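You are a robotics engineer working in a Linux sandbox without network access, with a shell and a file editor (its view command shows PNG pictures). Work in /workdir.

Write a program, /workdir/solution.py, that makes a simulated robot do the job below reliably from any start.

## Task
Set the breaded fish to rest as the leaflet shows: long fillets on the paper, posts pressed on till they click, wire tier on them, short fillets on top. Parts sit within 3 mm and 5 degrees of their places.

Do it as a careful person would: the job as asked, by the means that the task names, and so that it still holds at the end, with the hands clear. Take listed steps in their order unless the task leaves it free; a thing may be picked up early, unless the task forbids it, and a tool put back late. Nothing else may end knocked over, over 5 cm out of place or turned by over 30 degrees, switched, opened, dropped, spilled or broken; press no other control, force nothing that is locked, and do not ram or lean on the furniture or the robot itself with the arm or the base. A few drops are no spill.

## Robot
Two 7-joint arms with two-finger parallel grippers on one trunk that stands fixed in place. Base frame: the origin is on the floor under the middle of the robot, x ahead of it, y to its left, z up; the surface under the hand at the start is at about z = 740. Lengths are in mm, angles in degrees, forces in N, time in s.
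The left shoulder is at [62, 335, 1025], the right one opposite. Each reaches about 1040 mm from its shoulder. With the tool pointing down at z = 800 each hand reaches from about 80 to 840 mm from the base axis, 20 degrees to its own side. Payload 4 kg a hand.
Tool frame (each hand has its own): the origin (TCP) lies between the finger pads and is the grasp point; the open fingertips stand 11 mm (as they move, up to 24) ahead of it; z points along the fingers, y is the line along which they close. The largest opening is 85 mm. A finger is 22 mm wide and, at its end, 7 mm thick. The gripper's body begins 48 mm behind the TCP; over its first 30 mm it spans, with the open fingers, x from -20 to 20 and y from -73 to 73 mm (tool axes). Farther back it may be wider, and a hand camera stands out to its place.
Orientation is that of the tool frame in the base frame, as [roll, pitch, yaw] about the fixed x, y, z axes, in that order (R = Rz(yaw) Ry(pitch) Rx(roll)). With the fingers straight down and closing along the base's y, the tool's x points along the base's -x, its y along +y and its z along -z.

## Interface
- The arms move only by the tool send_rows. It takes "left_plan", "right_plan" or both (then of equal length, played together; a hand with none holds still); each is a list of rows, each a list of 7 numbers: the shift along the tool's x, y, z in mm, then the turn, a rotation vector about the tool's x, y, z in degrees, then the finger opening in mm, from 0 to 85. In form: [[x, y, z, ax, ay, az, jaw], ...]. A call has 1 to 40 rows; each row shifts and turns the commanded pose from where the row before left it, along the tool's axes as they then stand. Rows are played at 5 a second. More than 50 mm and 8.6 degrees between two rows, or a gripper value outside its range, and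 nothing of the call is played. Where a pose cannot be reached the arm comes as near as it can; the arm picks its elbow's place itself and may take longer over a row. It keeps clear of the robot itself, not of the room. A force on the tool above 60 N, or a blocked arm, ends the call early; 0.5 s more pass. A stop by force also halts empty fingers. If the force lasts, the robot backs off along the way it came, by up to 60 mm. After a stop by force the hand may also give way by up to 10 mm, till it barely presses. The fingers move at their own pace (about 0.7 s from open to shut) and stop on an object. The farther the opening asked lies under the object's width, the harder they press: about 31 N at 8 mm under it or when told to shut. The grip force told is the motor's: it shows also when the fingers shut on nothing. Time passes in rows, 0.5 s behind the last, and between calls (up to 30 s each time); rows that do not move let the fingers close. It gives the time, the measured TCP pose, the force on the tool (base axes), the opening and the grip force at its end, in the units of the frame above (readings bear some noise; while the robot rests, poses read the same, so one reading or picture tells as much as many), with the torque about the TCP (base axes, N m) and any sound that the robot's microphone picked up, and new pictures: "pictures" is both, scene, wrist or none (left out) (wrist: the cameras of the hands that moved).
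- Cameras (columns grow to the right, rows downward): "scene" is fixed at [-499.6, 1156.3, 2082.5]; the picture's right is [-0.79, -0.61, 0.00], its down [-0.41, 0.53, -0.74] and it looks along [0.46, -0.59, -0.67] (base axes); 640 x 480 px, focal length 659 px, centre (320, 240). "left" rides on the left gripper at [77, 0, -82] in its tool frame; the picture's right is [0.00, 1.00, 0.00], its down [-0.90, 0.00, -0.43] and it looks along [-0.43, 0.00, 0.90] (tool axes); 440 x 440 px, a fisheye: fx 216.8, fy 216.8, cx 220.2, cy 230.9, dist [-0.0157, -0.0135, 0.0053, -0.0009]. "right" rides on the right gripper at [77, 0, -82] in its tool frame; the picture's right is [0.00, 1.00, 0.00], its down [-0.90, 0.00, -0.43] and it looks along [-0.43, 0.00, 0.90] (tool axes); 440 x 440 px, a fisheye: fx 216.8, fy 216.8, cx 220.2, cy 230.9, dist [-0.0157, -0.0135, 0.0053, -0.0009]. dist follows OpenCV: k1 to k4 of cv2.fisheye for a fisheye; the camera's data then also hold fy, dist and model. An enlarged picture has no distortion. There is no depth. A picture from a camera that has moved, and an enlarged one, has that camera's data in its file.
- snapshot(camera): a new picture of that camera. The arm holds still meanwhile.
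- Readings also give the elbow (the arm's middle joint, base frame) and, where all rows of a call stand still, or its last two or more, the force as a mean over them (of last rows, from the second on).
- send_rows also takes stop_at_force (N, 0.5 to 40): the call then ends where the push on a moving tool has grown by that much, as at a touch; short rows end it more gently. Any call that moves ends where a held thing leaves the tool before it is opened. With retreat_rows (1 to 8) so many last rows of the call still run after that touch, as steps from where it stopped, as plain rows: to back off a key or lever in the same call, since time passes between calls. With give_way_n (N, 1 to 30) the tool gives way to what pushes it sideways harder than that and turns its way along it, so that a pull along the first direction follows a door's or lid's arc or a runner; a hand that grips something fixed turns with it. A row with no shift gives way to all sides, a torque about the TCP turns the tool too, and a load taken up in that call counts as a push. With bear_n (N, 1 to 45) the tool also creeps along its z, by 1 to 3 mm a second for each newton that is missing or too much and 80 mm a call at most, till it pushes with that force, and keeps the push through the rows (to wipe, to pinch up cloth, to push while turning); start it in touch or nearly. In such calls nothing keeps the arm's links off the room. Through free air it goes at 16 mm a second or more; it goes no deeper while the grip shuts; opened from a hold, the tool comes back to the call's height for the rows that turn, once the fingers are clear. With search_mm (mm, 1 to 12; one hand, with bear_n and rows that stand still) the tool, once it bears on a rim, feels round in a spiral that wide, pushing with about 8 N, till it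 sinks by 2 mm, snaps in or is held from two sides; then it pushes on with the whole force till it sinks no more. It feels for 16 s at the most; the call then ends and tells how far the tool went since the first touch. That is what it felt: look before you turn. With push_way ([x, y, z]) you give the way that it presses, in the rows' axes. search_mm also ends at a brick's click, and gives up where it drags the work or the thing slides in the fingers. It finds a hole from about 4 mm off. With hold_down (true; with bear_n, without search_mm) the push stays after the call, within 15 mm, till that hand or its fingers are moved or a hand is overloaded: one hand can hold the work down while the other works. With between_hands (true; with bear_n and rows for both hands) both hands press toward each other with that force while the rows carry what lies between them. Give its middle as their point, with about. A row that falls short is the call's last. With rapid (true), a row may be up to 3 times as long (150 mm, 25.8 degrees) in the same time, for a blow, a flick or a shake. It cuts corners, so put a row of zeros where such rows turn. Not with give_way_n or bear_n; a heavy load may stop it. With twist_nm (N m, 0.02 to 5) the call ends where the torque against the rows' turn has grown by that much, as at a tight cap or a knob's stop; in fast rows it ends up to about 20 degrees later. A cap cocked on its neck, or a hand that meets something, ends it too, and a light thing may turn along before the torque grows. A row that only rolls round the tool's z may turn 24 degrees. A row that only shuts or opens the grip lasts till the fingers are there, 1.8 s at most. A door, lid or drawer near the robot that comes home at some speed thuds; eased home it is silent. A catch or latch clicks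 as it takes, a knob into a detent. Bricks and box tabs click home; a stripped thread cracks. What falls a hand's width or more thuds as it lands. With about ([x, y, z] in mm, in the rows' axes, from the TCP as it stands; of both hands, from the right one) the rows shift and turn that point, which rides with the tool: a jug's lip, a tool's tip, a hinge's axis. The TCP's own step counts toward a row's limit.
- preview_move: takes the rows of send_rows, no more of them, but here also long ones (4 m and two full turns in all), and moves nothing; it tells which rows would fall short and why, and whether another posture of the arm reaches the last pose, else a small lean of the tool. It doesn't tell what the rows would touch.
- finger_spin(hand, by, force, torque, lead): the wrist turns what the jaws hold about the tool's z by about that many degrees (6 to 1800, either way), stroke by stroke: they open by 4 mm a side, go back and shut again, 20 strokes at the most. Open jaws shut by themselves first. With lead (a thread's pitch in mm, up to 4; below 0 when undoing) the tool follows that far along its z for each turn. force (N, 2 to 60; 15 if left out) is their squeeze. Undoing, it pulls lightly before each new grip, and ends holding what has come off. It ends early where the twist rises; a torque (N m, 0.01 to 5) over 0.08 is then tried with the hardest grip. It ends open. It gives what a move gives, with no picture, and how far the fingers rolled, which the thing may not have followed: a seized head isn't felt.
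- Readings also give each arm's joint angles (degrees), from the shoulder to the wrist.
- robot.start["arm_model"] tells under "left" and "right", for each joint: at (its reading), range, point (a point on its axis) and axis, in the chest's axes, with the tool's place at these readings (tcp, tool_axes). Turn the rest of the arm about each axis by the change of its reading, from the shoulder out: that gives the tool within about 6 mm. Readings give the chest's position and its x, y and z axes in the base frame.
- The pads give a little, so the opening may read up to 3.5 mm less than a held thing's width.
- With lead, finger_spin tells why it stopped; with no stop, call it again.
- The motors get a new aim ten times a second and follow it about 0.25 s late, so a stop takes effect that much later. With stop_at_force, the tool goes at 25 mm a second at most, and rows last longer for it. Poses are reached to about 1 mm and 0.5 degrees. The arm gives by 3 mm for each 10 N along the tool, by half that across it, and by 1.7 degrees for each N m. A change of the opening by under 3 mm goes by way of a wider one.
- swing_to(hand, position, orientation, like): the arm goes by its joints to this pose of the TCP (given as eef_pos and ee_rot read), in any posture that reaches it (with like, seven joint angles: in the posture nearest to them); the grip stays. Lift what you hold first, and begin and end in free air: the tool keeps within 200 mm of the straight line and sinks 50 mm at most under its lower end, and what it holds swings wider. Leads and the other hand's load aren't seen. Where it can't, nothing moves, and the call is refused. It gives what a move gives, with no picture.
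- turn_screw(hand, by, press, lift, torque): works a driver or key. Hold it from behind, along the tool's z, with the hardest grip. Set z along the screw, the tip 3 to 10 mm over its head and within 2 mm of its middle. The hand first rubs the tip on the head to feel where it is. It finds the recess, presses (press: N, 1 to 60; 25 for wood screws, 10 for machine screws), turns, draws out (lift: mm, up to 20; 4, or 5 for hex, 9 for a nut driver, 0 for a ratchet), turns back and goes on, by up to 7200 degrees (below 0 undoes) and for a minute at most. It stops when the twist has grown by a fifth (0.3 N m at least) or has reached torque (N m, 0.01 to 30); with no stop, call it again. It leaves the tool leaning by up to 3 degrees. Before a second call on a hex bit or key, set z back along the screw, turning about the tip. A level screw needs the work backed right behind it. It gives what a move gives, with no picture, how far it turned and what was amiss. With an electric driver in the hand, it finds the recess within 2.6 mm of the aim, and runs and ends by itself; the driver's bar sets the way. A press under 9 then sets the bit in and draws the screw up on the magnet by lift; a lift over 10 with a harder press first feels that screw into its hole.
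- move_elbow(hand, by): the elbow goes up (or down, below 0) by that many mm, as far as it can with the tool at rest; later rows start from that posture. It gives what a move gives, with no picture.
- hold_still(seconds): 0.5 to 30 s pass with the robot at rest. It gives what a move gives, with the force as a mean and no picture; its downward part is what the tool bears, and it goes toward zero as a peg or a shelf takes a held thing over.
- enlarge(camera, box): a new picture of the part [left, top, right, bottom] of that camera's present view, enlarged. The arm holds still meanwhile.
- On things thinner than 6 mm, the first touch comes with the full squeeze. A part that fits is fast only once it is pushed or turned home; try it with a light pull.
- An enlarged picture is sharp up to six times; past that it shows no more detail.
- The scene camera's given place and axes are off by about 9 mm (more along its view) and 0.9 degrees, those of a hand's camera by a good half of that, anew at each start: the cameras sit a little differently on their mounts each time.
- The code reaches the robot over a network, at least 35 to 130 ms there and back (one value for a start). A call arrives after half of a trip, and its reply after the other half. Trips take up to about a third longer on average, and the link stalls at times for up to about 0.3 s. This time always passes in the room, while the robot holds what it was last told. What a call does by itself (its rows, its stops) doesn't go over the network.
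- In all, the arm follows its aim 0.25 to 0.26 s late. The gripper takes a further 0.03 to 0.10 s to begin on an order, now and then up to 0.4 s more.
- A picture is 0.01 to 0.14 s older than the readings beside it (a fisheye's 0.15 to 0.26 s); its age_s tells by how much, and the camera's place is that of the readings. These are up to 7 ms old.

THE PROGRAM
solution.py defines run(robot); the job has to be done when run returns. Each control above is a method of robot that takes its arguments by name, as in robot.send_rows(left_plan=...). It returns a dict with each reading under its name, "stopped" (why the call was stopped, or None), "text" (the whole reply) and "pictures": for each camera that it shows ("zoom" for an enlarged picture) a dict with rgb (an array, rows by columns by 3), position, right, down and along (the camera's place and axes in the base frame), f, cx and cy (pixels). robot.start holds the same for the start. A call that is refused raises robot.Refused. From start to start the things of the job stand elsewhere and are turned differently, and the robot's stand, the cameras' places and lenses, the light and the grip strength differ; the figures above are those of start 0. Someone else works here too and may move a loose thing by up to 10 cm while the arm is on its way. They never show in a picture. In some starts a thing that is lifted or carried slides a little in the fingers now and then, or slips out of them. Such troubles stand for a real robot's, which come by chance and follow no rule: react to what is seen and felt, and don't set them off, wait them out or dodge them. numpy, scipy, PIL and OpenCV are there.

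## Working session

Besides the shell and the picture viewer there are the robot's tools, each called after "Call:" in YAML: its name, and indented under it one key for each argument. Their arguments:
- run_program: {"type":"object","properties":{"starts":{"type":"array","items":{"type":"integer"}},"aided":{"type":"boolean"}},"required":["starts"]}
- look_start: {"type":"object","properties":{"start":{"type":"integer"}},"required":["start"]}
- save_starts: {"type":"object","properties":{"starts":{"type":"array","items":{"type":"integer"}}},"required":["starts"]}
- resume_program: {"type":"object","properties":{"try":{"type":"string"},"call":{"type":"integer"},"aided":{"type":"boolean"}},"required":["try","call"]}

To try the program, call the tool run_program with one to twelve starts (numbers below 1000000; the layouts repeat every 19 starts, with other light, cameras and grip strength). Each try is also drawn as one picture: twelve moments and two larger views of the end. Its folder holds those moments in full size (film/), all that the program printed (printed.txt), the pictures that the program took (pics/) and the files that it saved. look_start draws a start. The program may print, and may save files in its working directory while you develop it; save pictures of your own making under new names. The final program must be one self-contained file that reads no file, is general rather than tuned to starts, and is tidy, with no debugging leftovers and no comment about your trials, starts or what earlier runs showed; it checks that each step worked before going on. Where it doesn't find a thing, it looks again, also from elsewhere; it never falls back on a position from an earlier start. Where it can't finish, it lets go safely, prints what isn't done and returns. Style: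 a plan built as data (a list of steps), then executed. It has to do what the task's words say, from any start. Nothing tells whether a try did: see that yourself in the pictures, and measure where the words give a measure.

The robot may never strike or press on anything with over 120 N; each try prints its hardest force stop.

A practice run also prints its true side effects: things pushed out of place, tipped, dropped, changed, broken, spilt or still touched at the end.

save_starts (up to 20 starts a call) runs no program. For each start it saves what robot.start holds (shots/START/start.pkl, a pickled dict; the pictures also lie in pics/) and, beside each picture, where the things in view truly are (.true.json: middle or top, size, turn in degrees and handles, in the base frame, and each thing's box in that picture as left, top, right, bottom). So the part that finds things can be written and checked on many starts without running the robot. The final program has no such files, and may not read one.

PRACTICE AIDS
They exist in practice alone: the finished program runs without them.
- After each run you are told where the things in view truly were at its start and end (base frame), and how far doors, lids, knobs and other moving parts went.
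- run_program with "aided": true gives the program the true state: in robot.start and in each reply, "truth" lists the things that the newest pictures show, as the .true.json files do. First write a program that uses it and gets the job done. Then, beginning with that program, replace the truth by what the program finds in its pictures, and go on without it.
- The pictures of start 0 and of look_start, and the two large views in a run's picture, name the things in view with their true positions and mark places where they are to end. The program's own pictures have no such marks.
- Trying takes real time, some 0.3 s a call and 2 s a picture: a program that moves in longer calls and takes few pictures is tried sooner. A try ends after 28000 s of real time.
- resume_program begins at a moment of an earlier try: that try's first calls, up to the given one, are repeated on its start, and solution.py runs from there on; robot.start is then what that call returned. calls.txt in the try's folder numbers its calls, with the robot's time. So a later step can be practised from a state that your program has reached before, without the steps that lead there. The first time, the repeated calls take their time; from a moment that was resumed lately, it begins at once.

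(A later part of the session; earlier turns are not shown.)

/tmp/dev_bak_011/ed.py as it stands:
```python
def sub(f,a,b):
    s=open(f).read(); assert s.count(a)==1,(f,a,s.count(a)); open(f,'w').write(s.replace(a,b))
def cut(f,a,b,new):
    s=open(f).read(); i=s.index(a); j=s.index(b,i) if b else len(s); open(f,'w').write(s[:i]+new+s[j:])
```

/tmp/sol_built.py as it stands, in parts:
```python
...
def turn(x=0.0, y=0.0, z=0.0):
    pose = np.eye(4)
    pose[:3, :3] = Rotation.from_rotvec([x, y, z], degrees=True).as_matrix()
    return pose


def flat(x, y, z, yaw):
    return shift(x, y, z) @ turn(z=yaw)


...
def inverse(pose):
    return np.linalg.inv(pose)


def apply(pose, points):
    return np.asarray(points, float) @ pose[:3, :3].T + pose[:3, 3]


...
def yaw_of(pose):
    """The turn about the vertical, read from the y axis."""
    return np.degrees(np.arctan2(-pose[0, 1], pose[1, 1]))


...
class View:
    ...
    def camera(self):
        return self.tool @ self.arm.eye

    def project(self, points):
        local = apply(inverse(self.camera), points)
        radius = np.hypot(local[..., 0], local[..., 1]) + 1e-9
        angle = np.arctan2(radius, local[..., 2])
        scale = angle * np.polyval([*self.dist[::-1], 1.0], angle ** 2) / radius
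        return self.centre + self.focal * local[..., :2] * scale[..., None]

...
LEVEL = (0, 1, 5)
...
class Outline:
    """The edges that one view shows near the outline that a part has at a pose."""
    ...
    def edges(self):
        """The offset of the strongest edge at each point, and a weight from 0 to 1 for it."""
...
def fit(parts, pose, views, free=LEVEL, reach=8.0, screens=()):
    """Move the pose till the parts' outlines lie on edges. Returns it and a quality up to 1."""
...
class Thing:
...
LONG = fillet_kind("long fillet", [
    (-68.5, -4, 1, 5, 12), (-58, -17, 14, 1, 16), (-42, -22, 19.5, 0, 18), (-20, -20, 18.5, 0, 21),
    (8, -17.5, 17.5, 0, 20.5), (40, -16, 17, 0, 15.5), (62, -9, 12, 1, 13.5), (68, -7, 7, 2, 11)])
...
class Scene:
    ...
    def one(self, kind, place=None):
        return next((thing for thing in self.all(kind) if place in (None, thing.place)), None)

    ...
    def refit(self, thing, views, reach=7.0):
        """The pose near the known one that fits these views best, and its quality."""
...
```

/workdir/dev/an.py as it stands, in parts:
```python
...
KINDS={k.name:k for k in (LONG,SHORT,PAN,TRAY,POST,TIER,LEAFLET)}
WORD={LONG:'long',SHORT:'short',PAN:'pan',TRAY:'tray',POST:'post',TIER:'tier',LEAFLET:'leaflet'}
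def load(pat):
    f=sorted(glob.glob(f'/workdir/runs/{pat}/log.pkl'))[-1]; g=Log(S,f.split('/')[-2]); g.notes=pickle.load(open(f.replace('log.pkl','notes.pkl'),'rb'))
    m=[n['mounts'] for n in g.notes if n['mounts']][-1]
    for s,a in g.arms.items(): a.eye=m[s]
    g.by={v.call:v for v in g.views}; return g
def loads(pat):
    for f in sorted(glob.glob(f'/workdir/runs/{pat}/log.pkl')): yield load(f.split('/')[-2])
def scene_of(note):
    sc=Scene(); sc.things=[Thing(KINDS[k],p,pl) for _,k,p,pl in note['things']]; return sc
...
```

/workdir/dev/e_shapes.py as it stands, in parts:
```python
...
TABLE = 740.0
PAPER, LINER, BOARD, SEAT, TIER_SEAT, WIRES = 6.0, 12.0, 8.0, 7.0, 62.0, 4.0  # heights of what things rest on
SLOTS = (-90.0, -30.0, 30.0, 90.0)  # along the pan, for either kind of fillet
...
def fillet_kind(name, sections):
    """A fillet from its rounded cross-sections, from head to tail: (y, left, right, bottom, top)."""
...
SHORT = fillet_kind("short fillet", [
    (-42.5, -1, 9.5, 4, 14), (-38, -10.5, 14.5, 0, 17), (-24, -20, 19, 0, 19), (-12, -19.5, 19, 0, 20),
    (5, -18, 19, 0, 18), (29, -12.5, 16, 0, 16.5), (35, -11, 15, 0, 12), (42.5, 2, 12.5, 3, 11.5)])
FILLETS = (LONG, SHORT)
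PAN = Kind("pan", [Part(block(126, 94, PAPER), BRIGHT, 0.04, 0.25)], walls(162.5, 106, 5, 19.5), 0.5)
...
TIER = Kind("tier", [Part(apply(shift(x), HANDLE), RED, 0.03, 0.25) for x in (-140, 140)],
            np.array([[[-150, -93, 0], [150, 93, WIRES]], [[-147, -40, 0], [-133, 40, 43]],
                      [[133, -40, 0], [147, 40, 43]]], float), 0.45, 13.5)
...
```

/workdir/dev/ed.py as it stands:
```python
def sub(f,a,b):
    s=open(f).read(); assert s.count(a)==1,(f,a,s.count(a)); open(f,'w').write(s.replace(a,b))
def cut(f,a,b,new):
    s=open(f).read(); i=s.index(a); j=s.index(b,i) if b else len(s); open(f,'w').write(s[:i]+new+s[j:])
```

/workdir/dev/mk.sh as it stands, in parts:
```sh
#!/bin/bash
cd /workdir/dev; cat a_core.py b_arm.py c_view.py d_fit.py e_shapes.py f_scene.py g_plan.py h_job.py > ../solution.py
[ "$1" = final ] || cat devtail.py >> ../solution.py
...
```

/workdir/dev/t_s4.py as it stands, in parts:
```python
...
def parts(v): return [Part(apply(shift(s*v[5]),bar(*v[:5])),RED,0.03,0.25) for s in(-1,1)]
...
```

View /workdir/my/a.png

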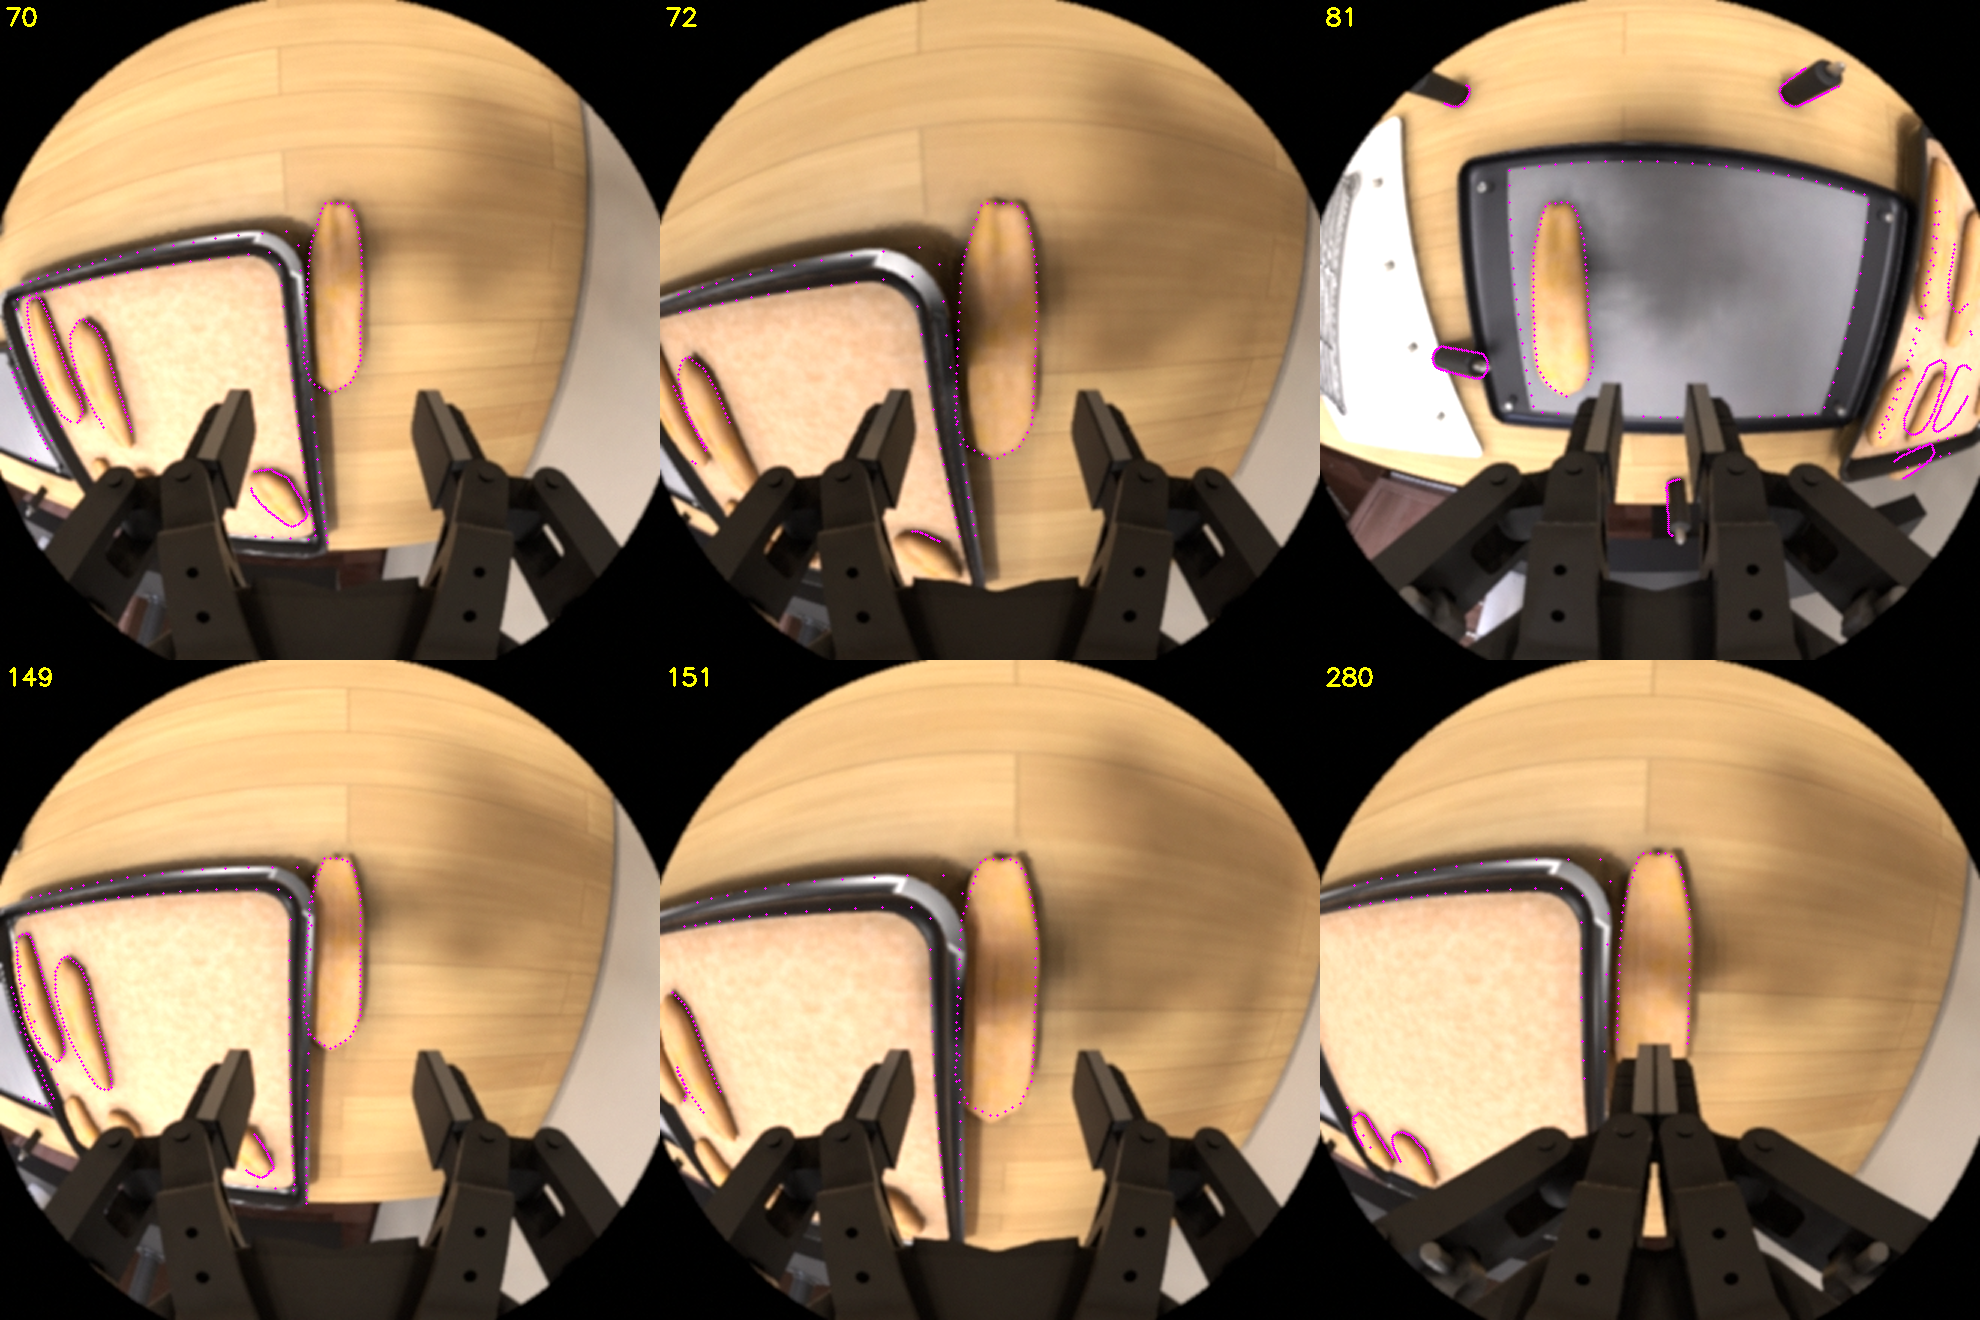

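```bash
cd /workdir/dev; export OMP_NUM_THREADS=1 OPENBLAS_NUM_THREADS=1; python3 -u show.py 014_start58 notes 93 284 | cut -c1-200 | grep -v "let_go\| take \|side_views\|push_home\|post"; python3 - <<'E'
import pickle
L=pickle.load(open('/workdir/runs/014_start58/log.pkl','rb'))
print([r['truth'] for n,k,r,t in L if r.get('truth')][50][:3])
E
```

```text
93  take_stock [('pa', 614, 155), ('tr', 609, -198), ('le', 859, 225), ('ti', 646, 574), ('lo', 675, -234), ('lo', 667, -300), ('lo', 667, -166), ('lo', 690, -84), ('sh', 523, -301), ('sh', 522, -165)
93  find_parts [] -> True
93  choose long fillet at [ 675. -234.  752.] right jaw 58.0 lean 26 cost 5.3 
97  watch long fillet moved [-0.6  0.8  0. ] 0.1 err [-0.6  0.2  0.5] 0.6 q 0.77 0.33
103  watch long fillet moved [12.6 27.   0. ] -0.7 err [-1.4 -0.1  0.5] -0.1 q 0.22 0.14 0.74
103  lay_fillet ['long fillet', 0] -> False
103  choose long fillet at [ 667. -166.  752.] left jaw 58.0 lean 26 cost 4.3 
107  watch long fillet moved [ 1.  -0.9  0. ] -0.6 err [ 1.3 -0.4  0.5] 0.1 q 0.74 0.11
109  watch long fillet moved [-0.3 -0.8  0. ] -0.1 err [ 1.  -1.2  0.5] 0.1 q 0.77 0.13
117  see_load long fillet load [ 7.7 -0.1 27.6] err [ 0.2 -0.5 -0.3] 0.2 q 0.79 0.84
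117  check_pan err [-0.2 -0.7  0.5] 0.1 calls (117, 117) q 0.79 0.84
119  see_load long fillet load [ 7.7 -0.1 27.6] err [0.3 0.2 0.2] 0.2 q 0.73
127  watch long fillet moved [-0.1 -0.1  0. ] -0.2 err [ 0.6 -0.2 -0.5] 0.8 q 0.91 0.21
127  lay_fillet ['long fillet', 0] -> True
127  choose long fillet at [690. -84. 752.] left jaw 47.0 lean 14 cost 6.7 
130  watch long fillet moved [ 1.  -1.3  0. ] -0.3 err [ 0.9 -0.9  0.5] -0.3 q 0.77 0.40
132  watch long fillet moved [0.2 1.  0. ] 0.0 err [1.1 0.  0.5] -0.3 q 0.82 0.20
139  see_load long fillet load [17.2  0.1 23.5] err [ 1.  -0.2 -0.2] 0.6 q 0.84 0.84
139  check_pan err [-0.2 -0.6  0.5] 0.1 calls (139, 139) q 0.84 0.84
141  see_load long fillet load [17.2  0.1 23.5] err [ 0.2 -0.2  0.2] 0.0 q 0.81
149  watch long fillet moved [ 0.1 -0.1  0. ] 0.4 err [ 0.1  0.5 -0.5] 0.4 q 0.92 0.19
149  lay_fillet ['long fillet', 1] -> True
149  choose long fillet at [ 667. -300.  752.] right jaw 47.0 lean 14 cost 10.3 
152  watch long fillet moved [-1.7  0.6  0. ] 0.2 err [0.3 1.1 0.5] 1.1 q 0.73 0.30
154  watch long fillet moved [ 0.  -0.1  0. ] -0.2 err [0.3 1.  0.5] 0.9 q 0.76 0.24
161  see_load long fillet load [24.6  0.4 22.4] err [0.2 1.  1.9] 0.4 tilt 4/0 q 0.58 0.88
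165  check_pan err [-0.  -1.1  0.5] -0.3 calls (161, 165) q 0.77
168  see_load long fillet load [24.6  0.3 22.4] err [0.2 0.9 1.8] 0.9 tilt 4/0 q 0.74
176  watch long fillet moved [-0.2 -0.4  0. ] -0.3 err [-0.3  1.3 -0.5] 0.3 q 0.92 0.19
176  lay_fillet ['long fillet', 2] -> True
176  choose long fillet at [ 703. -247.  752.] right jaw 58.0 lean 0 cost 0.0 
178  watch long fillet moved [ 1.3 -0.9  0. ] 0.6 err [-0.1 -1.   0.5] 0.5 q 0.74 0.24
180  watch long fillet moved [0.3 0.  0. ] -0.2 err [ 0.3 -1.   0.5] 0.3 q 0.78 0.17
187  see_load long fillet load [ 4.   0.8 27. ] err [ 1.1 -0.3 -0.6] 0.5 q 0.88 0.84
187  check_pan err [-0.  -1.2  0.5] -0.2 calls (187, 187) q 0.88 0.84
189  see_load long fillet load [ 4.   0.7 27. ] err [ 0.8 -0.5 -0.5] -0.0 q 0.87
197  watch long fillet moved [ 0.5 -0.1  0. ] 0.4 err [ 1.3 -0.5 -0.5] 0.2 q 0.92 0.21
197  lay_fillet ['long fillet', 3] -> True
197  make_room [] -> True
209  check_pan err [-0.3 -1.   0.5] -0.1 calls (209, 209) q 0.71 0.76
229  check_pan err [-0.4 -0.9  0.5] -0.0 calls (229, 229) q 0.74 0.76
250  check_pan err [-0.4 -0.6  0.5] 0.0 calls (250, 250) q 0.67 0.72
271  check_pan err [ 0.3 -0.7  0.5] 0.1 calls (271, 271) q 0.81 0.78
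284  check_pan err [ 0.3 -0.4  0.5] 0.0 calls (284, 284) q 0.79 0.88 0.51
284  lay_fillet ['long fillet', 0] -> True
284  lay_fillet ['long fillet', 1] -> True
284  lay_fillet ['long fillet', 2] -> True
284  lay_fillet ['long fillet', 3] -> True
284  check_fillets ['long fillet'] -> True
284  choose tier at [646. 574. 747.] left jaw 40.0 lean 0 cost -4.7 
[{'name': 'lined resting pan', 'centre': [615.0, 155.0, 750.0], 'size': [325.0, 212.0, 20.0], 'yaw': -90.0, 'tilt': 0, 'foot_top_z': [740.0, 759.0]}, {'name': 'upper wire tier', 'centre': [646.0, 574.0, 769.0], 'size': [301.0, 187.0, 43.0], 'yaw': 16.0, 'tilt': 0, 'foot_top_z': [748.0, 791.0]}, {'name': 'long breaded fillet', 'centre': [690.0, -84.0, 762.0], 'size': [41.0, 140.0, 21.0], 'yaw': 76.0, 'tilt': 0, 'foot_top_z': [752.0, 773.0]}]
```

```bash
cd /workdir/dev; cat t_model.py; cat off.py; cat t_plan.py
```

```text
from t_cal import *
np.set_printoptions(precision=1,suppress=True,linewidth=200)
g=calibrated(Log(S,'009_start19'))
ang=np.linspace(0,2*np.pi,16,endpoint=False)
def body(sec,p=2.6):
    c,s=np.cos(ang),np.sin(ang); c=np.sign(c)*abs(c)**(2/p); s=np.sign(s)*abs(s)**(2/p)
    return np.concatenate([np.stack([(l+r)/2+(r-l)/2*c,np.full(16,y),(b+t)/2+(t-b)/2*s],1) for y,l,r,b,t in sec])
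D=np.stack([np.cos(np.linspace(0,2*np.pi,120,endpoint=False)),np.sin(np.linspace(0,2*np.pi,120,endpoint=False))])
for kind,pose,L,H in (('long',flat(466,5,746,-90),70,21),('short',flat(467,74,746,-91),44,20)):
    obs=[]
    for v in g.tagged('round'):
        if not v.zoom: continue
        im=np.log(v.rgb.astype(np.float32)+8); ch=cv2.GaussianBlur(im[...,0]-im[...,2],(0,0),1)
        ch=cv2.resize(ch,None,fx=3,fy=3,interpolation=cv2.INTER_CUBIC)
        n,lab=cv2.connectedComponents((ch>.12).astype(np.uint8))
        u=v.project(apply(pose,[0,0,12])); m=lab==lab[int(u[1]*3),int(u[0]*3)]
        c=max(cv2.findContours(m.astype(np.uint8),0,1)[0],key=len)[:,0]; c=(c-1)/3
        if c.min()<2 or c.max()>437 or not v.sees(apply(pose,lattice([-20,20],[-L,0,L],10))).all(): continue
        obs.append((v,(c@D).max(0),v.focal[0]/np.linalg.norm(v.camera[:3,3]-pose[:3,3])))
    ys=L*np.array([-1,-.85,-.6,-.3,.1,.55,.85,1]); 
    w=np.array([4,14,20,20,19,16,12,8.]); t=H*np.array([.6,.8,.95,1,.95,.8,.65,.55]); b=np.array([4,1,0,0,0,0,0,3.])
    x0=np.concatenate([ys,-w,w,b,t,[3.0]])
    def f(x):
        P=apply(pose,body(x[:-1].reshape(5,-1).T,x[-1]))
        return np.concatenate([((v.project(P)@D).max(0)-h)/s for v,h,s in obs]+[(x-x0)*np.r_[[.6]*8,[.1]*16,[.5]*16,[50]],np.minimum(x[24:32],0)*5,[(x[32:40].max()-H)*3]])
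    r=least_squares(f,x0,loss='soft_l1',f_scale=.5,diff_step=None,x_scale=1.)
    sec=r.x[:-1].reshape(5,-1).T; print(kind,len(obs),'rms',np.sqrt(np.mean(r.fun[:120*len(obs)]**2)).round(2),'p',r.x[-1].round(2)); print(sec)
    print([np.sqrt(np.mean(e**2)).round(2) for e in r.fun[:120*len(obs)].reshape(-1,120)])
"""offline harness"""
import pickle,glob,sys,types,numpy as np,cv2
sys.path.insert(0,'/workdir/dev')
from mont import mont
def build(*mods):
    m=types.ModuleType('sol'); sys.modules['sol']=m
    src=''.join(open(f'/workdir/dev/{x}.py').read() for x in mods)
    open('/tmp/sol_built.py','w').write(src)
    exec(compile(src,'/tmp/sol_built.py','exec'),m.__dict__); return m
def unpack(p): return {**p,'rgb':cv2.imdecode(np.frombuffer(p['rgb'],np.uint8),1)}
class Log:
    def __init__(s,S,run):
        s.name=run.split('/')[-1]; s.L=pickle.load(open(f'/workdir/runs/{s.name}/log.pkl','rb'))
        st=dict(s.L[0][2]); st['pictures']={c:unpack(p) for c,p in st['pictures'].items()}
        s.robot=types.SimpleNamespace(start=st); rd=dict(st)
        s.arms={k:S.Arm(s.robot,k,rd) for k in ('left','right')}
        s.views=[]; s.truth={}
        s.n=int(s.name.split('start')[1])
        for i,(n,k,r,tag) in enumerate(s.L[1:]):
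            rd.update({a:b for a,b in r.items() if a!='pictures'})
            for c,p in r['pictures'].items():
                side=k.get('camera',c)
                if side=='scene' or c=='zoom': continue
                v=S.View(unpack(p),s.arms[side]); v.tag=tag; v.truth=r.get('truth'); v.call=i+1; v.zoom=c=='zoom'; s.views.append(v)
        from truth import things
        s.things=things(s.n%19)
    def tagged(s,tag,side=None): return [v for v in s.views if v.tag==tag and side in (None,v.arm.side)]
    def true(s,name): return [t for t in s.things if name in t['name']]
def logs(S,pat='00[78]*'):
    for f in sorted(glob.glob(f'/workdir/runs/{pat}/log.pkl')):
        if '008_start20' in f or '008_start29' in f: continue
        yield Log(S,f.split('/')[-2])
def calibrated(g):
    C=pickle.load(open('/workdir/dev/mounts.pkl','rb'))
    for s,a in g.arms.items(): a.eye=a.eye@C[g.name,s]
    return g
import sys,time; sys.path.insert(0,'/workdir/dev')
from off import *
from truth import things
S=build('a_core','b_arm','c_view','d_fit','e_shapes','f_scene','g_plan'); globals().update({k:v for k,v in S.__dict__.items() if not k.startswith('_')})
LEAF={0:(710,122,-80),2:(752,2,-99),3:(755,-14,-99),6:(760,134,-81),7:(811,25,-93),12:(691,223,-93),13:(759,105,-93),16:(698,107,-86),5:(712,-29,-77),17:(795,30,-95)}
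def world(s):
    st=pickle.load(open(f'/workdir/shots/{s}/start.pkl','rb')); rb=types.SimpleNamespace(start=st); rd=dict(st)
    arms=[Arm(rb,k,rd) for k in ('right','left')]; sc=Scene()
    for t in things(s):
        k=next((k for n,k in (('long',LONG),('short',SHORT),('pan',PAN),('tray',TRAY),('post',POST),('tier',TIER)) if n in t['name']),None)
        if k is None: continue
        P=flat(*t['centre'][:2],t['foot_top_z'][0],t['yaw'])
        if k is POST: P=shift(*P[:3,3]) if t['tilt']<5 else shift(*t['centre'])@turn(z=-90)@turn(y=68)@shift(z=-36)
        sc.things.append(Thing(k,P))
    p=sc.one(PAN).pose; L=LEAF.get(s,(apply(p,block(162,106,0))[:,0].max()+85,p[1,3]-50,-90)); sc.things.append(Thing(LEAFLET,flat(L[0],L[1],740,L[2])))
    return sc,arms
def lean(m): return round(tilt_of(m.grip@turn(y=180)))
if __name__=='__main__':
  for s in range(19):
    sc,arms=world(s); pan=sc.one(PAN).pose; out=[]; t0=time.time()
    for kind in (LONG,POST,TIER,SHORT):
        for n in range(len(sc.all(kind))):
            w=''
            for _ in range(4):
                c=[t for t in sc.all(kind) if t.place==n] or [t for t in sc.all(kind) if t.place is None]
                ms=[(m,t) for t in c for m in [Planner(sc,arms,t).best(n)] if m]
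                if not ms and kind in (LONG,SHORT): ms=[(m,t) for t in c for m in [Planner(sc,arms,t).drag()] if m]
                if not ms: w+='NONE'; c[0].place=n; break
                m,th=min(ms,key=lambda o:o[0].cost); th.place=n
                if m.jaw==0: w+=f'D{((pan@m.spot)[:2,3]-th.pose[:2,3]).round().astype(int).tolist()}'; th.pose=pan@m.spot; continue
                w+=m.arm.side[0]+(str(lean(m)) if lean(m) else '')+('' if m.jaw in(58,48,40) else f'j{m.jaw:.0f}')+(f'a{m.grip[1,3]:.0f}' if kind in (LONG,SHORT) and abs(m.grip[1,3])>8 else '')
                if kind is TIER: w+=f' swing {m.arm.sweep(th.pose@m.grip,pan@m.spot@m.grip,m.arm.posture(th.pose@m.grip)[1]):.0f}'
                th.pose=pan@m.spot
                if m.final: break
            out.append(w)
        out.append('|')
    print(s,*out,round(time.time()-t0))
```

```bash
cd /workdir/dev; export OMP_NUM_THREADS=1 OPENBLAS_NUM_THREADS=1; cat > t_m2.py <<'E'
from show import *
def samples(pat):
    for g in loads(pat):
        for n in g.notes:
            if n['name']=='watch' and 'fillet' in n['args'][0][1] and not isinstance(n['out'],str) and len(n['out'])==1:
                v=g.by[n['out'][0][1]]; k=KINDS[n['args'][0][1]]
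                T=[t for t in v.truth if WORD[k] in t['name']]; t=min(T,key=lambda t:np.linalg.norm(t['centre'][:2]-n['args'][0][2][:2,3]))
                if t['tilt']>2: continue
                z=t['foot_top_z'][0]; z=min((740,746,752,808.5),key=lambda a:abs(a-z))
                yield g,n,v,k,flat(*t['centre'][:2],z,t['yaw'])
if __name__=='__main__':
    R=[]
    for g,n,v,k,P in samples(sys.argv[1]):
        sc=scene_of(n); p,q=sc.refit(Thing(k,P),[v],3.0); d=inverse(P)@p; c=apply(inverse(P),v.camera[:3,3])
        R.append((k is LONG,P[2,3],d[0,3],d[1,3],yaw_of(d),c[0]/c[2],c[1]/c[2],c[2],q))
    R=np.array(R)
    for lg in (1,0):
        A=R[R[:,0]==lg]; print('LONG' if lg else 'SHORT',len(A))
        for z in np.unique(A[:,1]):
            for s in (1,-1):
                B=A[(A[:,1]==z)&(A[:,6]*s>0)]
                if len(B): print('  z',z,'cam y',s,len(B),'mean',B[:,2:5].mean(0),'sd',B[:,2:5].std(0),'cam',B[:,5:8].mean(0))
        X=np.c_[np.ones(len(A)),A[:,5:7]]; c=np.linalg.lstsq(X,A[:,2:5],rcond=None)[0]; print(c.T,(A[:,2:5]-X@c).std(0))
E
timeout 550 python3 -u t_m2.py '01[124]*'
```

```text
Traceback (most recent call last):
  File "/workdir/dev/t_m2.py", line 13, in <module>
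    for g,n,v,k,P in samples(sys.argv[1]):
                     ~~~~~~~^^^^^^^^^^^^^
  File "/workdir/dev/t_m2.py", line 5, in samples
    if n['name']=='watch' and 'fillet' in n['args'][0][1] and not isinstance(n['out'],str) and len(n['out'])==1:
                                                                                               ~~~^^^^^^^^^^
TypeError: object of type 'NoneType' has no len()
```

```bash
cd /workdir/dev; export OMP_NUM_THREADS=1 OPENBLAS_NUM_THREADS=1; timeout 550 python3 -u t_m2.py '014*'
```

```text
LONG 89
  z 740.0 cam y 1 2 mean [-0.63 -0.48 -0.14] sd [0.44 0.07 0.14] cam [ -0.01   0.38 182.86]
  z 740.0 cam y -1 16 mean [ 1.08 -0.09  0.83] sd [0.38 0.24 0.47] cam [  0.01  -0.41 189.5 ]
  z 746.0 cam y 1 11 mean [0.58 0.12 0.66] sd [0.48 0.42 0.35] cam [  0.     0.4  173.05]
  z 746.0 cam y -1 18 mean [ 0.36 -0.25  0.9 ] sd [0.39 0.47 0.38] cam [  0.    -0.44 173.59]
  z 752.0 cam y 1 24 mean [ 0.14 -0.36  0.81] sd [0.46 0.48 0.54] cam [ -0.     0.4  176.69]
  z 752.0 cam y -1 18 mean [ 0.55 -0.07  1.06] sd [0.4  0.61 0.27] cam [  0.    -0.43 178.67]
[[ 0.41 16.6  -0.25]
 [-0.16 -9.91 -0.17]
 [ 0.82 -2.7  -0.31]] [0.45 0.46 0.44]
SHORT 84
  z 740.0 cam y 1 5 mean [-0.49 -0.57  1.01] sd [0.59 0.79 0.84] cam [ -0.01   0.34 206.37]
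  z 740.0 cam y -1 13 mean [-0.45 -0.65 -0.04] sd [0.42 0.95 0.7 ] cam [ -0.01  -0.36 208.92]
  z 752.0 cam y 1 10 mean [-0.24 -0.13  1.65] sd [0.58 0.33 0.87] cam [ -0.01   0.4  190.08]
  z 752.0 cam y -1 17 mean [-0.1  -0.82  1.05] sd [0.48 0.91 1.17] cam [  0.01  -0.43 194.52]
  z 808.5 cam y 1 11 mean [0.1  0.04 1.01] sd [0.39 0.34 0.29] cam [ -0.01   0.41 168.89]
  z 808.5 cam y -1 28 mean [-0.01 -0.9   0.98] sd [0.48 0.46 0.32] cam [ -0.    -0.48 166.29]
[[-0.05 17.26  0.08]
 [-0.46 -0.29  0.84]
 [ 1.05 10.52  0.47]] [0.43 0.67 0.83]
```

```bash
cd /workdir/dev; export OMP_NUM_THREADS=1 OPENBLAS_NUM_THREADS=1; cat > t_m3.py <<'E'
from t_m2 import *
src=open('e_shapes.py').read()
SEC={k:np.array(eval(re.search(r'fillet_kind\("%s", (\[.*?\])\)'%k.name,src,re.S)[1]),float) for k in FILLETS}
data={LONG:[],SHORT:[]}
for g,n,v,k,P in samples('014*'): data[k].append((v,P,scene_of(n).screens))
# oblique views: calibration / side views
for g in loads('014*'):
    for n in g.notes:
        if n['name']=='side_views' and not isinstance(n['out'],str):
            for _,c in n['out']:
                v=g.by[c]
                for k in FILLETS:
                    for t in v.truth:
                        z=min((740,746,752,808.5),key=lambda a:abs(a-t['foot_top_z'][0])); P=flat(*t['centre'][:2],z,t['yaw'])
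                        tier=[x for x in v.truth if 'tier' in x['name']]
                        if WORD[k] in t['name'] and t['tilt']<2 and np.linalg.norm(v.camera[:3,3]-P[:3,3])<270 and not(k is LONG and tier and tier[0]['centre'][2]>800): data[k].append((v,P,scene_of(n).screens))
for k in FILLETS:
    sec=SEC[k]; D=data[k]; print(k.name,len(D)); x0=sec.T.ravel().copy(); x=x0.copy(); N=np.zeros((len(D),3))
    for it in range(3):
        kind=fillet_kind(k.name,x.reshape(5,-1).T); obs=[]
        for j,(v,P,scr) in enumerate(D):
            p,q=fit(kind.parts,P,[v],LEVEL,2.0,scr); d=inverse(P)@p; N[j]=d[0,3],d[1,3],yaw_of(d)
            if q<.55: continue
            o=Outline(v,kind.parts[0],p,2.0,scr); off,w=o.edges(); obs.append((v,p,o.normals,np.sum(o.pixels*o.normals,1)/o.scale+off,w,o.scale))
        print(' bias',N.mean(0),'sd',N.std(0),len(obs))
        def f(x):
            pts=fillet_kind('',x.reshape(5,-1).T).parts[0].points
            return np.concatenate([w*((v.project(apply(p,pts))@nn.T).max(0)/s-h) for v,p,nn,h,w,s in obs[::2]]+[(x-x0)*np.r_[[1.]*8,[.7]*16,[1.5]*16],np.minimum(x[24:32],0)*15])
        x=least_squares(f,x,loss='soft_l1',f_scale=.4,max_nfev=8).x
        b=N.mean(0); s=x.reshape(5,-1); a=np.radians(b[2])
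        s[1:3]+=b[0]-a*s[0]; s[0]+=b[1]
    print([tuple(float(v) for v in r) for r in x.reshape(5,-1).T.round(1)])
E
timeout 570 python3 -u t_m3.py
```

```text
long fillet 121
 bias [ 0.44 -0.14  0.8 ] sd [0.55 0.49 0.44] 121
 bias [ 0.02  0.04 -0.09] sd [0.55 0.56 0.47] 121
 bias [ 0.03 -0.04 -0.03] sd [0.57 0.59 0.43] 121
[(-68.2, -2.8, 2.8, 5.1, 11.9), (-56.5, -16.2, 15.3, 0.9, 17.4), (-42.1, -20.0, 19.5, 0.7, 18.7), (-20.2, -19.8, 19.4, 0.2, 21.0), (11.1, -18.0, 18.8, 0.0, 18.7), (37.9, -15.5, 15.5, 0.1, 17.0), (57.3, -10.6, 13.0, 0.7, 16.0), (67.1, -7.1, 8.2, 3.1, 9.9)]
short fillet 140
 bias [-0.08 -0.61  0.99] sd [0.96 0.9  1.12] 127
 bias [-0.05  0.13 -0.21] sd [0.92 0.71 1.19] 129
 bias [ 0.03  0.05 -0.11] sd [0.92 0.73 1.14] 129
[(-43.2, -0.5, 9.3, 8.2, 11.5), (-38.3, -9.7, 14.9, 0.9, 16.9), (-25.6, -19.0, 17.9, 1.0, 19.1), (-13.5, -19.3, 19.3, 3.4, 16.8), (5.4, -16.8, 16.9, 0.9, 16.8), (28.9, -13.2, 15.2, 0.2, 16.5), (35.0, -9.9, 14.3, 0.7, 13.0), (42.2, 2.5, 12.1, 3.1, 9.4)]
```

```bash
cd /workdir/dev; export OMP_NUM_THREADS=1 OPENBLAS_NUM_THREADS=1; cat > t_m4.py <<'E'
from t_m2 import *
src=open('e_shapes.py').read()
SEC={k:np.array(eval(re.search(r'fillet_kind\("%s", (\[.*?\])\)'%k.name,src,re.S)[1]),float) for k in FILLETS}
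NEW={LONG:[(-68.2, -2.8, 2.8, 5.1, 11.9), (-56.5, -16.2, 15.3, 0.9, 17.4), (-42.1, -20.0, 19.5, 0.7, 18.7), (-20.2, -19.8, 19.4, 0.2, 21.0), (11.1, -18.0, 18.8, 0.0, 18.7), (37.9, -15.5, 15.5, 0.1, 17.0), (57.3, -10.6, 13.0, 0.7, 16.0), (67.1, -7.1, 8.2, 3.1, 9.9)],
SHORT:[(-43.2, -0.5, 9.3, 8.2, 11.5), (-38.3, -9.7, 14.9, 0.9, 16.9), (-25.6, -19.0, 17.9, 1.0, 19.1), (-13.5, -19.3, 19.3, 3.4, 16.8), (5.4, -16.8, 16.9, 0.9, 16.8), (28.9, -13.2, 15.2, 0.2, 16.5), (35.0, -9.9, 14.3, 0.7, 13.0), (42.2, 2.5, 12.1, 3.1, 9.4)]}
B={LONG:(.41,-.16,.82),SHORT:(-.05,-.46,1.05)}
D=[(v,k,P,scene_of(n).screens) for g,n,v,k,P in samples('014*')]
for k in FILLETS:
    s=SEC[k].T.copy(); b=B[k]; s[1:3]+=b[0]-np.radians(b[2])*s[0]; s[0]+=b[1]
    for nm,sec in (('rigid',s.T),('new',np.array(NEW[k])),('mix',(s.T+NEW[k])/2)):
        kind=fillet_kind('',sec); R=[]
        for v,kk,P,scr in D:
            if kk is k:
                p,q=fit(kind.parts,P,[v],LEVEL,3.0,scr); d=inverse(P)@p; c=apply(inverse(P),v.camera[:3,3])
                R.append((d[0,3],d[1,3],yaw_of(d),q,fit(kind.parts,P@turn(z=180),[v],LEVEL,7.0,scr)[1],c[1]/c[2],P[2,3]))
        R=np.array(R); on=np.isin(R[:,6],(746,808.5)); print(k.name,nm,R[:,:5].mean(0),R[:,:5].std(0),'min gap',(R[:,3]-R[:,4]).min().round(2),'slope',np.polyfit(R[:,5],R[:,1],1)[0].round(2),'placed',R[on,:3].mean(0),R[on,:3].std(0))
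    print([tuple(float(v) for v in r) for r in sec.round(1)])
print([t['size'] for t in D[0][0].truth])
E
timeout 570 python3 -u t_m4.py
```

```text
long fillet rigid [ 0.08 -0.01 -0.05  0.81  0.31] [0.56 0.49 0.46 0.08 0.12] min gap 0.12 slope -0.1 placed [ 0.03  0.03 -0.07] [0.44 0.47 0.38]
long fillet new [ 0.03 -0.18  0.09  0.82  0.33] [0.53 0.64 0.46 0.07 0.1 ] min gap 0.14 slope 0.87 placed [ 0.03 -0.18  0.02] [0.45 0.77 0.36]
long fillet mix [ 0.03 -0.09  0.03  0.82  0.32] [0.54 0.52 0.45 0.07 0.11] min gap 0.13 slope 0.45 placed [ 0.01 -0.07 -0.01] [0.45 0.6  0.38]
[(-68.4, -2.7, 2.6, 5.0, 12.0), (-57.3, -16.0, 15.3, 1.0, 16.7), (-42.1, -20.5, 20.0, 0.4, 18.4), (-20.2, -19.6, 19.3, 0.1, 21.0), (9.5, -17.6, 18.3, 0.0, 19.6), (38.9, -15.8, 16.2, 0.0, 16.2), (59.6, -10.0, 12.3, 0.8, 14.8), (67.5, -7.3, 7.3, 2.6, 10.4)]
short fillet rigid [-0.08 -0.15 -0.3   0.77  0.37] [0.52 0.74 0.87 0.08 0.16] min gap 0.07 slope 0.87 placed [ 0.07 -0.23 -0.24] [0.45 0.64 0.31]
short fillet new [-0.04 -0.04  0.08  0.8   0.35] [0.54 0.61 0.95 0.08 0.14] min gap 0.06 slope 0.66 placed [ 0.09 -0.1   0.11] [0.45 0.51 0.29]
short fillet mix [-0.03 -0.04 -0.17  0.79  0.36] [0.52 0.69 0.91 0.08 0.15] min gap 0.08 slope 0.67 placed [ 0.12 -0.11 -0.11] [0.45 0.54 0.31]
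[(-43.1, -0.4, 9.8, 6.1, 12.8), (-38.4, -9.8, 15.0, 0.4, 17.0), (-25.0, -19.3, 18.6, 0.5, 19.0), (-13.0, -19.3, 19.2, 1.7, 18.4), (5.0, -17.5, 17.9, 0.4, 17.4), (28.7, -13.1, 15.3, 0.1, 16.5), (34.8, -10.8, 14.3, 0.4, 12.5), (42.1, 1.8, 11.9, 3.0, 10.4)]
[[325.0, 212.0, 20.0], [301.0, 187.0, 43.0], [41.0, 140.0, 21.0], [41.0, 140.0, 21.0], [41.0, 140.0, 21.0], [41.0, 140.0, 21.0], [40.0, 88.0, 20.0], [40.0, 88.0, 20.0], [40.0, 88.0, 20.0], [40.0, 88.0, 20.0], [19.0, 19.0, 72.0], [19.0, 19.0, 72.0], [19.0, 19.0, 72.0], [19.0, 19.0, 72.0], [315.0, 340.0, 32.0], [280.0, 330.0, 20.0]]
```

```bash
cd /workdir/dev; export OMP_NUM_THREADS=1 OPENBLAS_NUM_THREADS=1; python3 - <<'E'
from ed import *
import numpy as np,re
src=open('e_shapes.py').read()
old=re.search(r'fillet_kind\("long fillet", (\[.*?\])\)',src,re.S)[1]
s=np.array(eval(old),float).T; b=(.45,-.16,.8); s[1:3]+=b[0]-np.radians(b[2])*s[0]; s[0]+=b[1]
def fmt(sec):
    r=['('+', '.join(f'{v:g}' for v in row)+')' for row in np.round(sec,1)+0]
    return '[\n    '+', '.join(r[:4])+',\n    '+', '.join(r[4:])+']'
sub('e_shapes.py',old,fmt(s.T))
old=re.search(r'fillet_kind\("short fillet", (\[.*?\])\)',src,re.S)[1]
sub('e_shapes.py',old,fmt(np.array([(-43.2, -0.5, 9.3, 8.2, 11.5), (-38.3, -9.7, 14.9, 0.9, 16.9), (-25.6, -19.0, 17.9, 1.0, 19.1), (-13.5, -19.3, 19.3, 3.4, 18), (5.4, -16.8, 16.9, 0.9, 16.8), (28.9, -13.2, 15.2, 0.2, 16.5), (35.0, -9.9, 14.3, 0.7, 13.0), (42.2, 2.5, 12.1, 3.1, 9.4)])))
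sub('e_shapes.py','6.0, 12.0, 8.0, 7.0, 62.0, 4.0','6.0, 12.0, 8.0, 7.0, 62.5, 6.0')
E
grep -n -A2 'fillet_kind("' e_shapes.py
cat > t_m5.py <<'E'
from t_m2 import *
R=[]
for g,n,v,k,P in samples('014*'):
    if P[2,3] not in (746,808.5): continue
    sc=scene_of(n); t=[t for t in v.truth if 'pan' in t['name']][0]; PT=flat(*t['centre'][:2],740,t['yaw'])
    p,q=sc.refit(Thing(k,P),[v],3.0); G=sc.one(PAN).pose; L,ql=sc.refit(sc.one(PAN),[v],3.0)
    def rel(pan): d=(inverse(pan)@p)[:2,3]-(inverse(PT)@P)[:2,3]; return d
    tier=sc.one(TIER,0); tq=0; dt=[0,0]
    if tier:
        T,tq=sc.refit(tier,[v],3.0); tt=[t for t in v.truth if 'tier' in t['name']][0]; dt=PT[:2,:2].T@(T[:2,3]-tt['centre'][:2])
    R.append((int(g.name[-2:]),v.arm.side=='left',k is LONG,*(inverse(P)@p)[:2,3],*rel(G),*rel(L),ql,yaw_of(inverse(PT)@L),*dt,tq))
R=np.array(R); print(R.round(1))
for lg in (1,0):
    A=R[R[:,2]==lg]; print(np.sqrt((A[:,3:9]**2).mean(0)),A[:,3:9].mean(0))
E
timeout 570 python3 -u t_m5.py
```

```text
75:LONG = fillet_kind("long fillet", [
76-    (-68.7, -2.6, 2.4, 5, 12), (-58.2, -15.7, 15.3, 1, 16), (-42.2, -21, 20.5, 0, 18), (-20.2, -19.3, 19.2, 0, 21),
77-    (7.8, -17.2, 17.8, 0, 20.5), (39.8, -16.1, 16.9, 0, 15.5), (61.8, -9.4, 11.6, 1, 13.5), (67.8, -7.5, 6.5, 2, 11)])
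78:SHORT = fillet_kind("short fillet", [
79-    (-43.2, -0.5, 9.3, 8.2, 11.5), (-38.3, -9.7, 14.9, 0.9, 16.9), (-25.6, -19, 17.9, 1, 19.1), (-13.5, -19.3, 19.3, 3.4, 18),
80-    (5.4, -16.8, 16.9, 0.9, 16.8), (28.9, -13.2, 15.2, 0.2, 16.5), (35, -9.9, 14.3, 0.7, 13), (42.2, 2.5, 12.1, 3.1, 9.4)])
[[51.   0.   1.  -0.9  0.9 -0.4  1.1  0.3  1.1  0.8  0.5  0.   0.   0. ]
 [51.   0.   1.  -0.   0.6  0.5  0.4  0.6  0.1  0.8  0.5  0.   0.   0. ]
 [51.   0.   1.   0.6 -0.5  1.  -1.   1.  -0.7  0.8  0.5  0.   0.   0. ]
 [51.   0.   1.   0.4 -0.4  1.  -1.2  0.7 -1.   0.8  0.5  0.   0.   0. ]
 [51.   0.   0.   0.8 -0.4  1.  -0.   0.9  0.1  0.8  0.5 -0.3 -0.1  0.8]
 [51.   0.   0.  -0.4  0.5 -0.2  0.6 -0.4  0.4  0.7  0.7 -0.7 -0.3  0.8]
 [51.   0.   0.   1.1 -1.6  1.2 -1.9  0.8 -1.6  0.8  0.5 -0.4 -0.3  0.8]
 [51.   0.   0.   0.5 -0.4  0.7 -1.2  0.8 -1.   0.8  0.6  0.3 -0.4  0.8]
 [57.   0.   1.   0.1 -0.   0.3 -0.2  0.3 -0.   0.9  0.1  0.   0.   0. ]
 [57.   0.   1.  -0.3 -0.4 -0.1 -0.6  0.2 -0.6  0.9  0.2  0.   0.   0. ]
 [57.   0.   1.  -0.1  0.6  0.1  0.6  0.2  0.8  0.9  0.1  0.   0.   0. ]
 [57.   0.   1.  -0.  -0.4  0.2 -0.6  0.2 -0.4  0.9  0.1  0.   0.   0. ]
 [57.   0.   1.  -0.3 -0.1 -0.1  0.   0.2 -0.3  0.9  0.1  0.   0.   0. ]
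 [57.   0.   1.  -0.  -0.2  0.2 -0.1  0.2 -0.5  0.9  0.1  0.   0.   0. ]
 [57.   0.   1.   0.6  0.3  0.8  0.3  0.8  0.1  0.9  0.   0.   0.   0. ]
 [57.   0.   0.  -0.3 -0.1 -0.1  0.  -0.1 -0.1  0.8  0.1  0.1  0.2  0.8]
 [57.   0.   0.  -0.3  0.6 -0.2  0.9 -0.   1.6  0.8  0.2  0.4  0.3  0.8]
 [57.   0.   0.   0.6 -0.2  0.8 -0.2  0.9 -0.2  0.8  0.   0.2  0.1  0.8]
 [57.   0.   0.   0.8 -0.2  1.  -0.2  0.9 -0.2  0.8  0.1  0.4  0.1  0.8]
 [57.   0.   0.   0.6 -0.2  0.8 -0.2  1.  -0.2  0.7  0.1 -0.1  0.2  0.8]
 [57.   0.   0.   0.3 -0.6  0.5 -0.8  0.4 -0.9  0.8  0.   0.4  0.2  0.8]
 [57.   0.   0.  -0.2 -0.8  0.1 -1.1 -0.  -1.   0.8  0.1  0.5  0.2  0.8]
 [58.   1.   1.   0.2 -0.1  0.4  0.7  0.3  0.9  0.9  0.   0.   0.   0. ]
 [58.   1.   1.  -0.3  0.6 -0.1  1.2 -0.4  1.3  0.9  0.1  0.   0.   0. ]
 [58.   0.   1.  -0.7  1.5 -0.7  2.6  0.6 -0.3  0.9 -0.   0.   0.   0. ]
 [58.   0.   1.   0.9 -0.3  1.   1.2  0.9  1.4  0.8 -0.1  0.   0.   0. ]
 [58.   1.   0.  -0.3  0.5 -0.4  1.   0.1  1.9  0.7  0.3 -0.  -0.4  0.8]
 [58.   1.   0.   0.   0.4 -0.2  0.7  0.3  0.9  0.8 -0.   0.2 -0.5  0.8]
 [58.   1.   0.   0.6  0.6  0.4  1.1  0.5  1.2  0.8  0.1  0.4 -0.2  0.8]
 [59.   0.   1.   0.2  0.6  0.3  0.8  0.2  0.7  0.8  0.1  0.   0.   0. ]
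 [59.   0.   1.  -0.4 -0.5 -0.2 -0.5 -0.1 -0.6  0.9  0.   0.   0.   0. ]
 [59.   0.   1.   0.3 -0.4  0.7 -0.4  0.6  0.1  0.8  0.1  0.   0.   0. ]
 [59.   0.   1.  -0.1 -0.4  0.4 -0.5  0.4 -0.3  0.8  0.1  0.   0.   0. ]
 [59.   0.   1.   0.  -0.3  0.4 -0.4  0.5 -0.6  0.8  0.1  0.   0.   0. ]
 [59.   0.   1.  -0.6  0.1 -0.3  0.2 -0.2 -0.2  0.9  0.1  0.   0.   0. ]
 [59.   0.   1.  -0.4  0.4  0.   0.2 -0.2  0.2  0.8  0.1  0.   0.   0. ]
 [59.   0.   0.   0.3 -0.4  0.7 -0.2  0.4 -0.4  0.8  0.1 -0.1  0.3  0.8]
 [59.   0.   0.   0.4  0.9  0.6  1.1  0.3  1.5  0.7  0.2  0.3 -0.2  0.8]
 [59.   0.   0.   0.5  0.2  0.7  0.2  0.5  0.4  0.7  0.1 -0.2  0.1  0.8]
 [59.   0.   0.   0.3  0.   0.5  0.   0.7  0.5  0.7  0.  -0.5 -0.   0.8]
 [59.   0.   0.   0.2 -0.   0.4 -0.   0.4 -0.   0.7  0.1 -0.7  0.1  0.8]
 [59.   0.   0.  -0.2  0.4  0.1  0.3 -0.1  0.   0.7  0.1 -0.3  0.5  0.8]
 [59.   1.   0.  -0.4  0.1 -0.  -0.1 -0.2  0.5  0.8 -0.  -0.3  0.   0.8]
 [59.   0.   0.  -0.4 -0.2  0.  -0.4 -0.   0.1  0.8  0.1 -0.2  0.1  0.8]
 [59.   0.   0.  -0.5 -0.2 -0.1 -0.4 -0.1 -0.2  0.8  0.1 -0.2 -0.4  0.8]
 [59.   0.   0.  -0.2 -0.5  0.2 -0.6 -0.1 -0.6  0.8  0.1 -0.1 -0.2  0.8]
 [59.   0.   0.   0.2 -0.5  0.9  2.5  0.4 -0.3  0.8  0.1 -0.2  0.5  0.7]
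 [59.   0.   0.  -0.  -0.8  0.7  2.2  0.3 -0.9  0.7  0.1 -0.1 -0.1  0.8]
 [59.   0.   0.   0.2 -0.4  0.7 -0.8  0.6 -0.1  0.8  0.2 -0.3 -0.1  0.8]
 [59.   0.   0.  -0.3  0.3  0.2 -0.2  0.2  0.6  0.6  0.1 -0.5  0.1  0.8]
 [59.   0.   0.  -0.5 -0.2 -0.  -0.7  0.2 -0.1  0.5  0.1 -1.  -0.   0.8]
 [59.   0.   0.  -0.3  0.3  0.2 -0.2  0.3  0.2  0.7  0.1 -0.7  0.3  0.8]
 [59.   0.   0.  -0.3  0.   0.3 -0.5 -0.1 -0.   0.8  0.1 -0.1  0.4  0.8]
 [59.   0.   0.  -0.4 -0.5  0.1 -1.  -0.1 -0.5  0.7  0.1 -0.6 -0.3  0.8]
 [65.   1.   1.   0.5  0.3  0.4 -0.   0.1  0.5  0.8 -0.1  0.   0.   0. ]
 [65.   0.   1.   0.7 -0.3  0.4 -0.3 -0.5  1.   0.8 -0.1  0.   0.   0. ]
 [65.   0.   1.  -0.3  0.1 -0.3 -0.1 -0.1 -0.9  0.9 -0.2  0.   0.   0. ]
 [65.   0.   1.  -0.6  0.4 -0.2 -0.  -0.3 -0.7  0.9 -0.3  0.   0.   0. ]
 [65.   1.   0.   0.5  0.1  0.2 -0.4 -0.  -0.5  0.8 -0.1  0.3 -0.4  0.8]
 [65.   1.   0.   0.7  0.   0.2 -0.4  0.3 -0.2  0.8 -0.1  0.1 -0.5  0.8]
 [65.   0.   0.  -0.2 -1.3 -0.3 -2.   0.6 -2.2  0.8 -0.3 -1.1  0.7  0.8]
 [65.   1.   0.  -0.8 -0.6 -0.7 -1.1 -0.3 -0.8  0.8 -0.1 -0.8  0.8  0.8]
 [65.   1.   0.   0.4  0.3  0.3 -1.7  0.1 -0.1  0.8 -0.1  0.  -0.3  0.8]
 [65.   1.   0.   0.6  0.2  0.6 -1.7  0.2 -1.1  0.8 -0.1 -0.1 -0.1  0.9]
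 [65.   1.   0.   0.   0.3 -0.2 -0.9 -0.4  0.3  0.8 -0.1  0.2 -0.5  0.8]
 [74.   0.   1.  -0.1  0.5 -0.5  1.4 -0.3  1.4  0.8  0.4  0.   0.   0. ]
 [74.   0.   1.   0.3 -0.2  0.6 -0.3  0.6 -0.8  0.8 -0.2  0.   0.   0. ]
 [74.   0.   1.   0.5 -0.2  0.9 -0.1  0.6  0.5  0.8 -0.1  0.   0.   0. ]]
[0.44 0.48 0.51 0.81 0.47 0.74] [0.   0.07 0.23 0.16 0.26 0.08]
[0.46 0.53 0.53 0.99 0.45 0.82] [ 0.09 -0.11  0.3  -0.21  0.26 -0.08]
```

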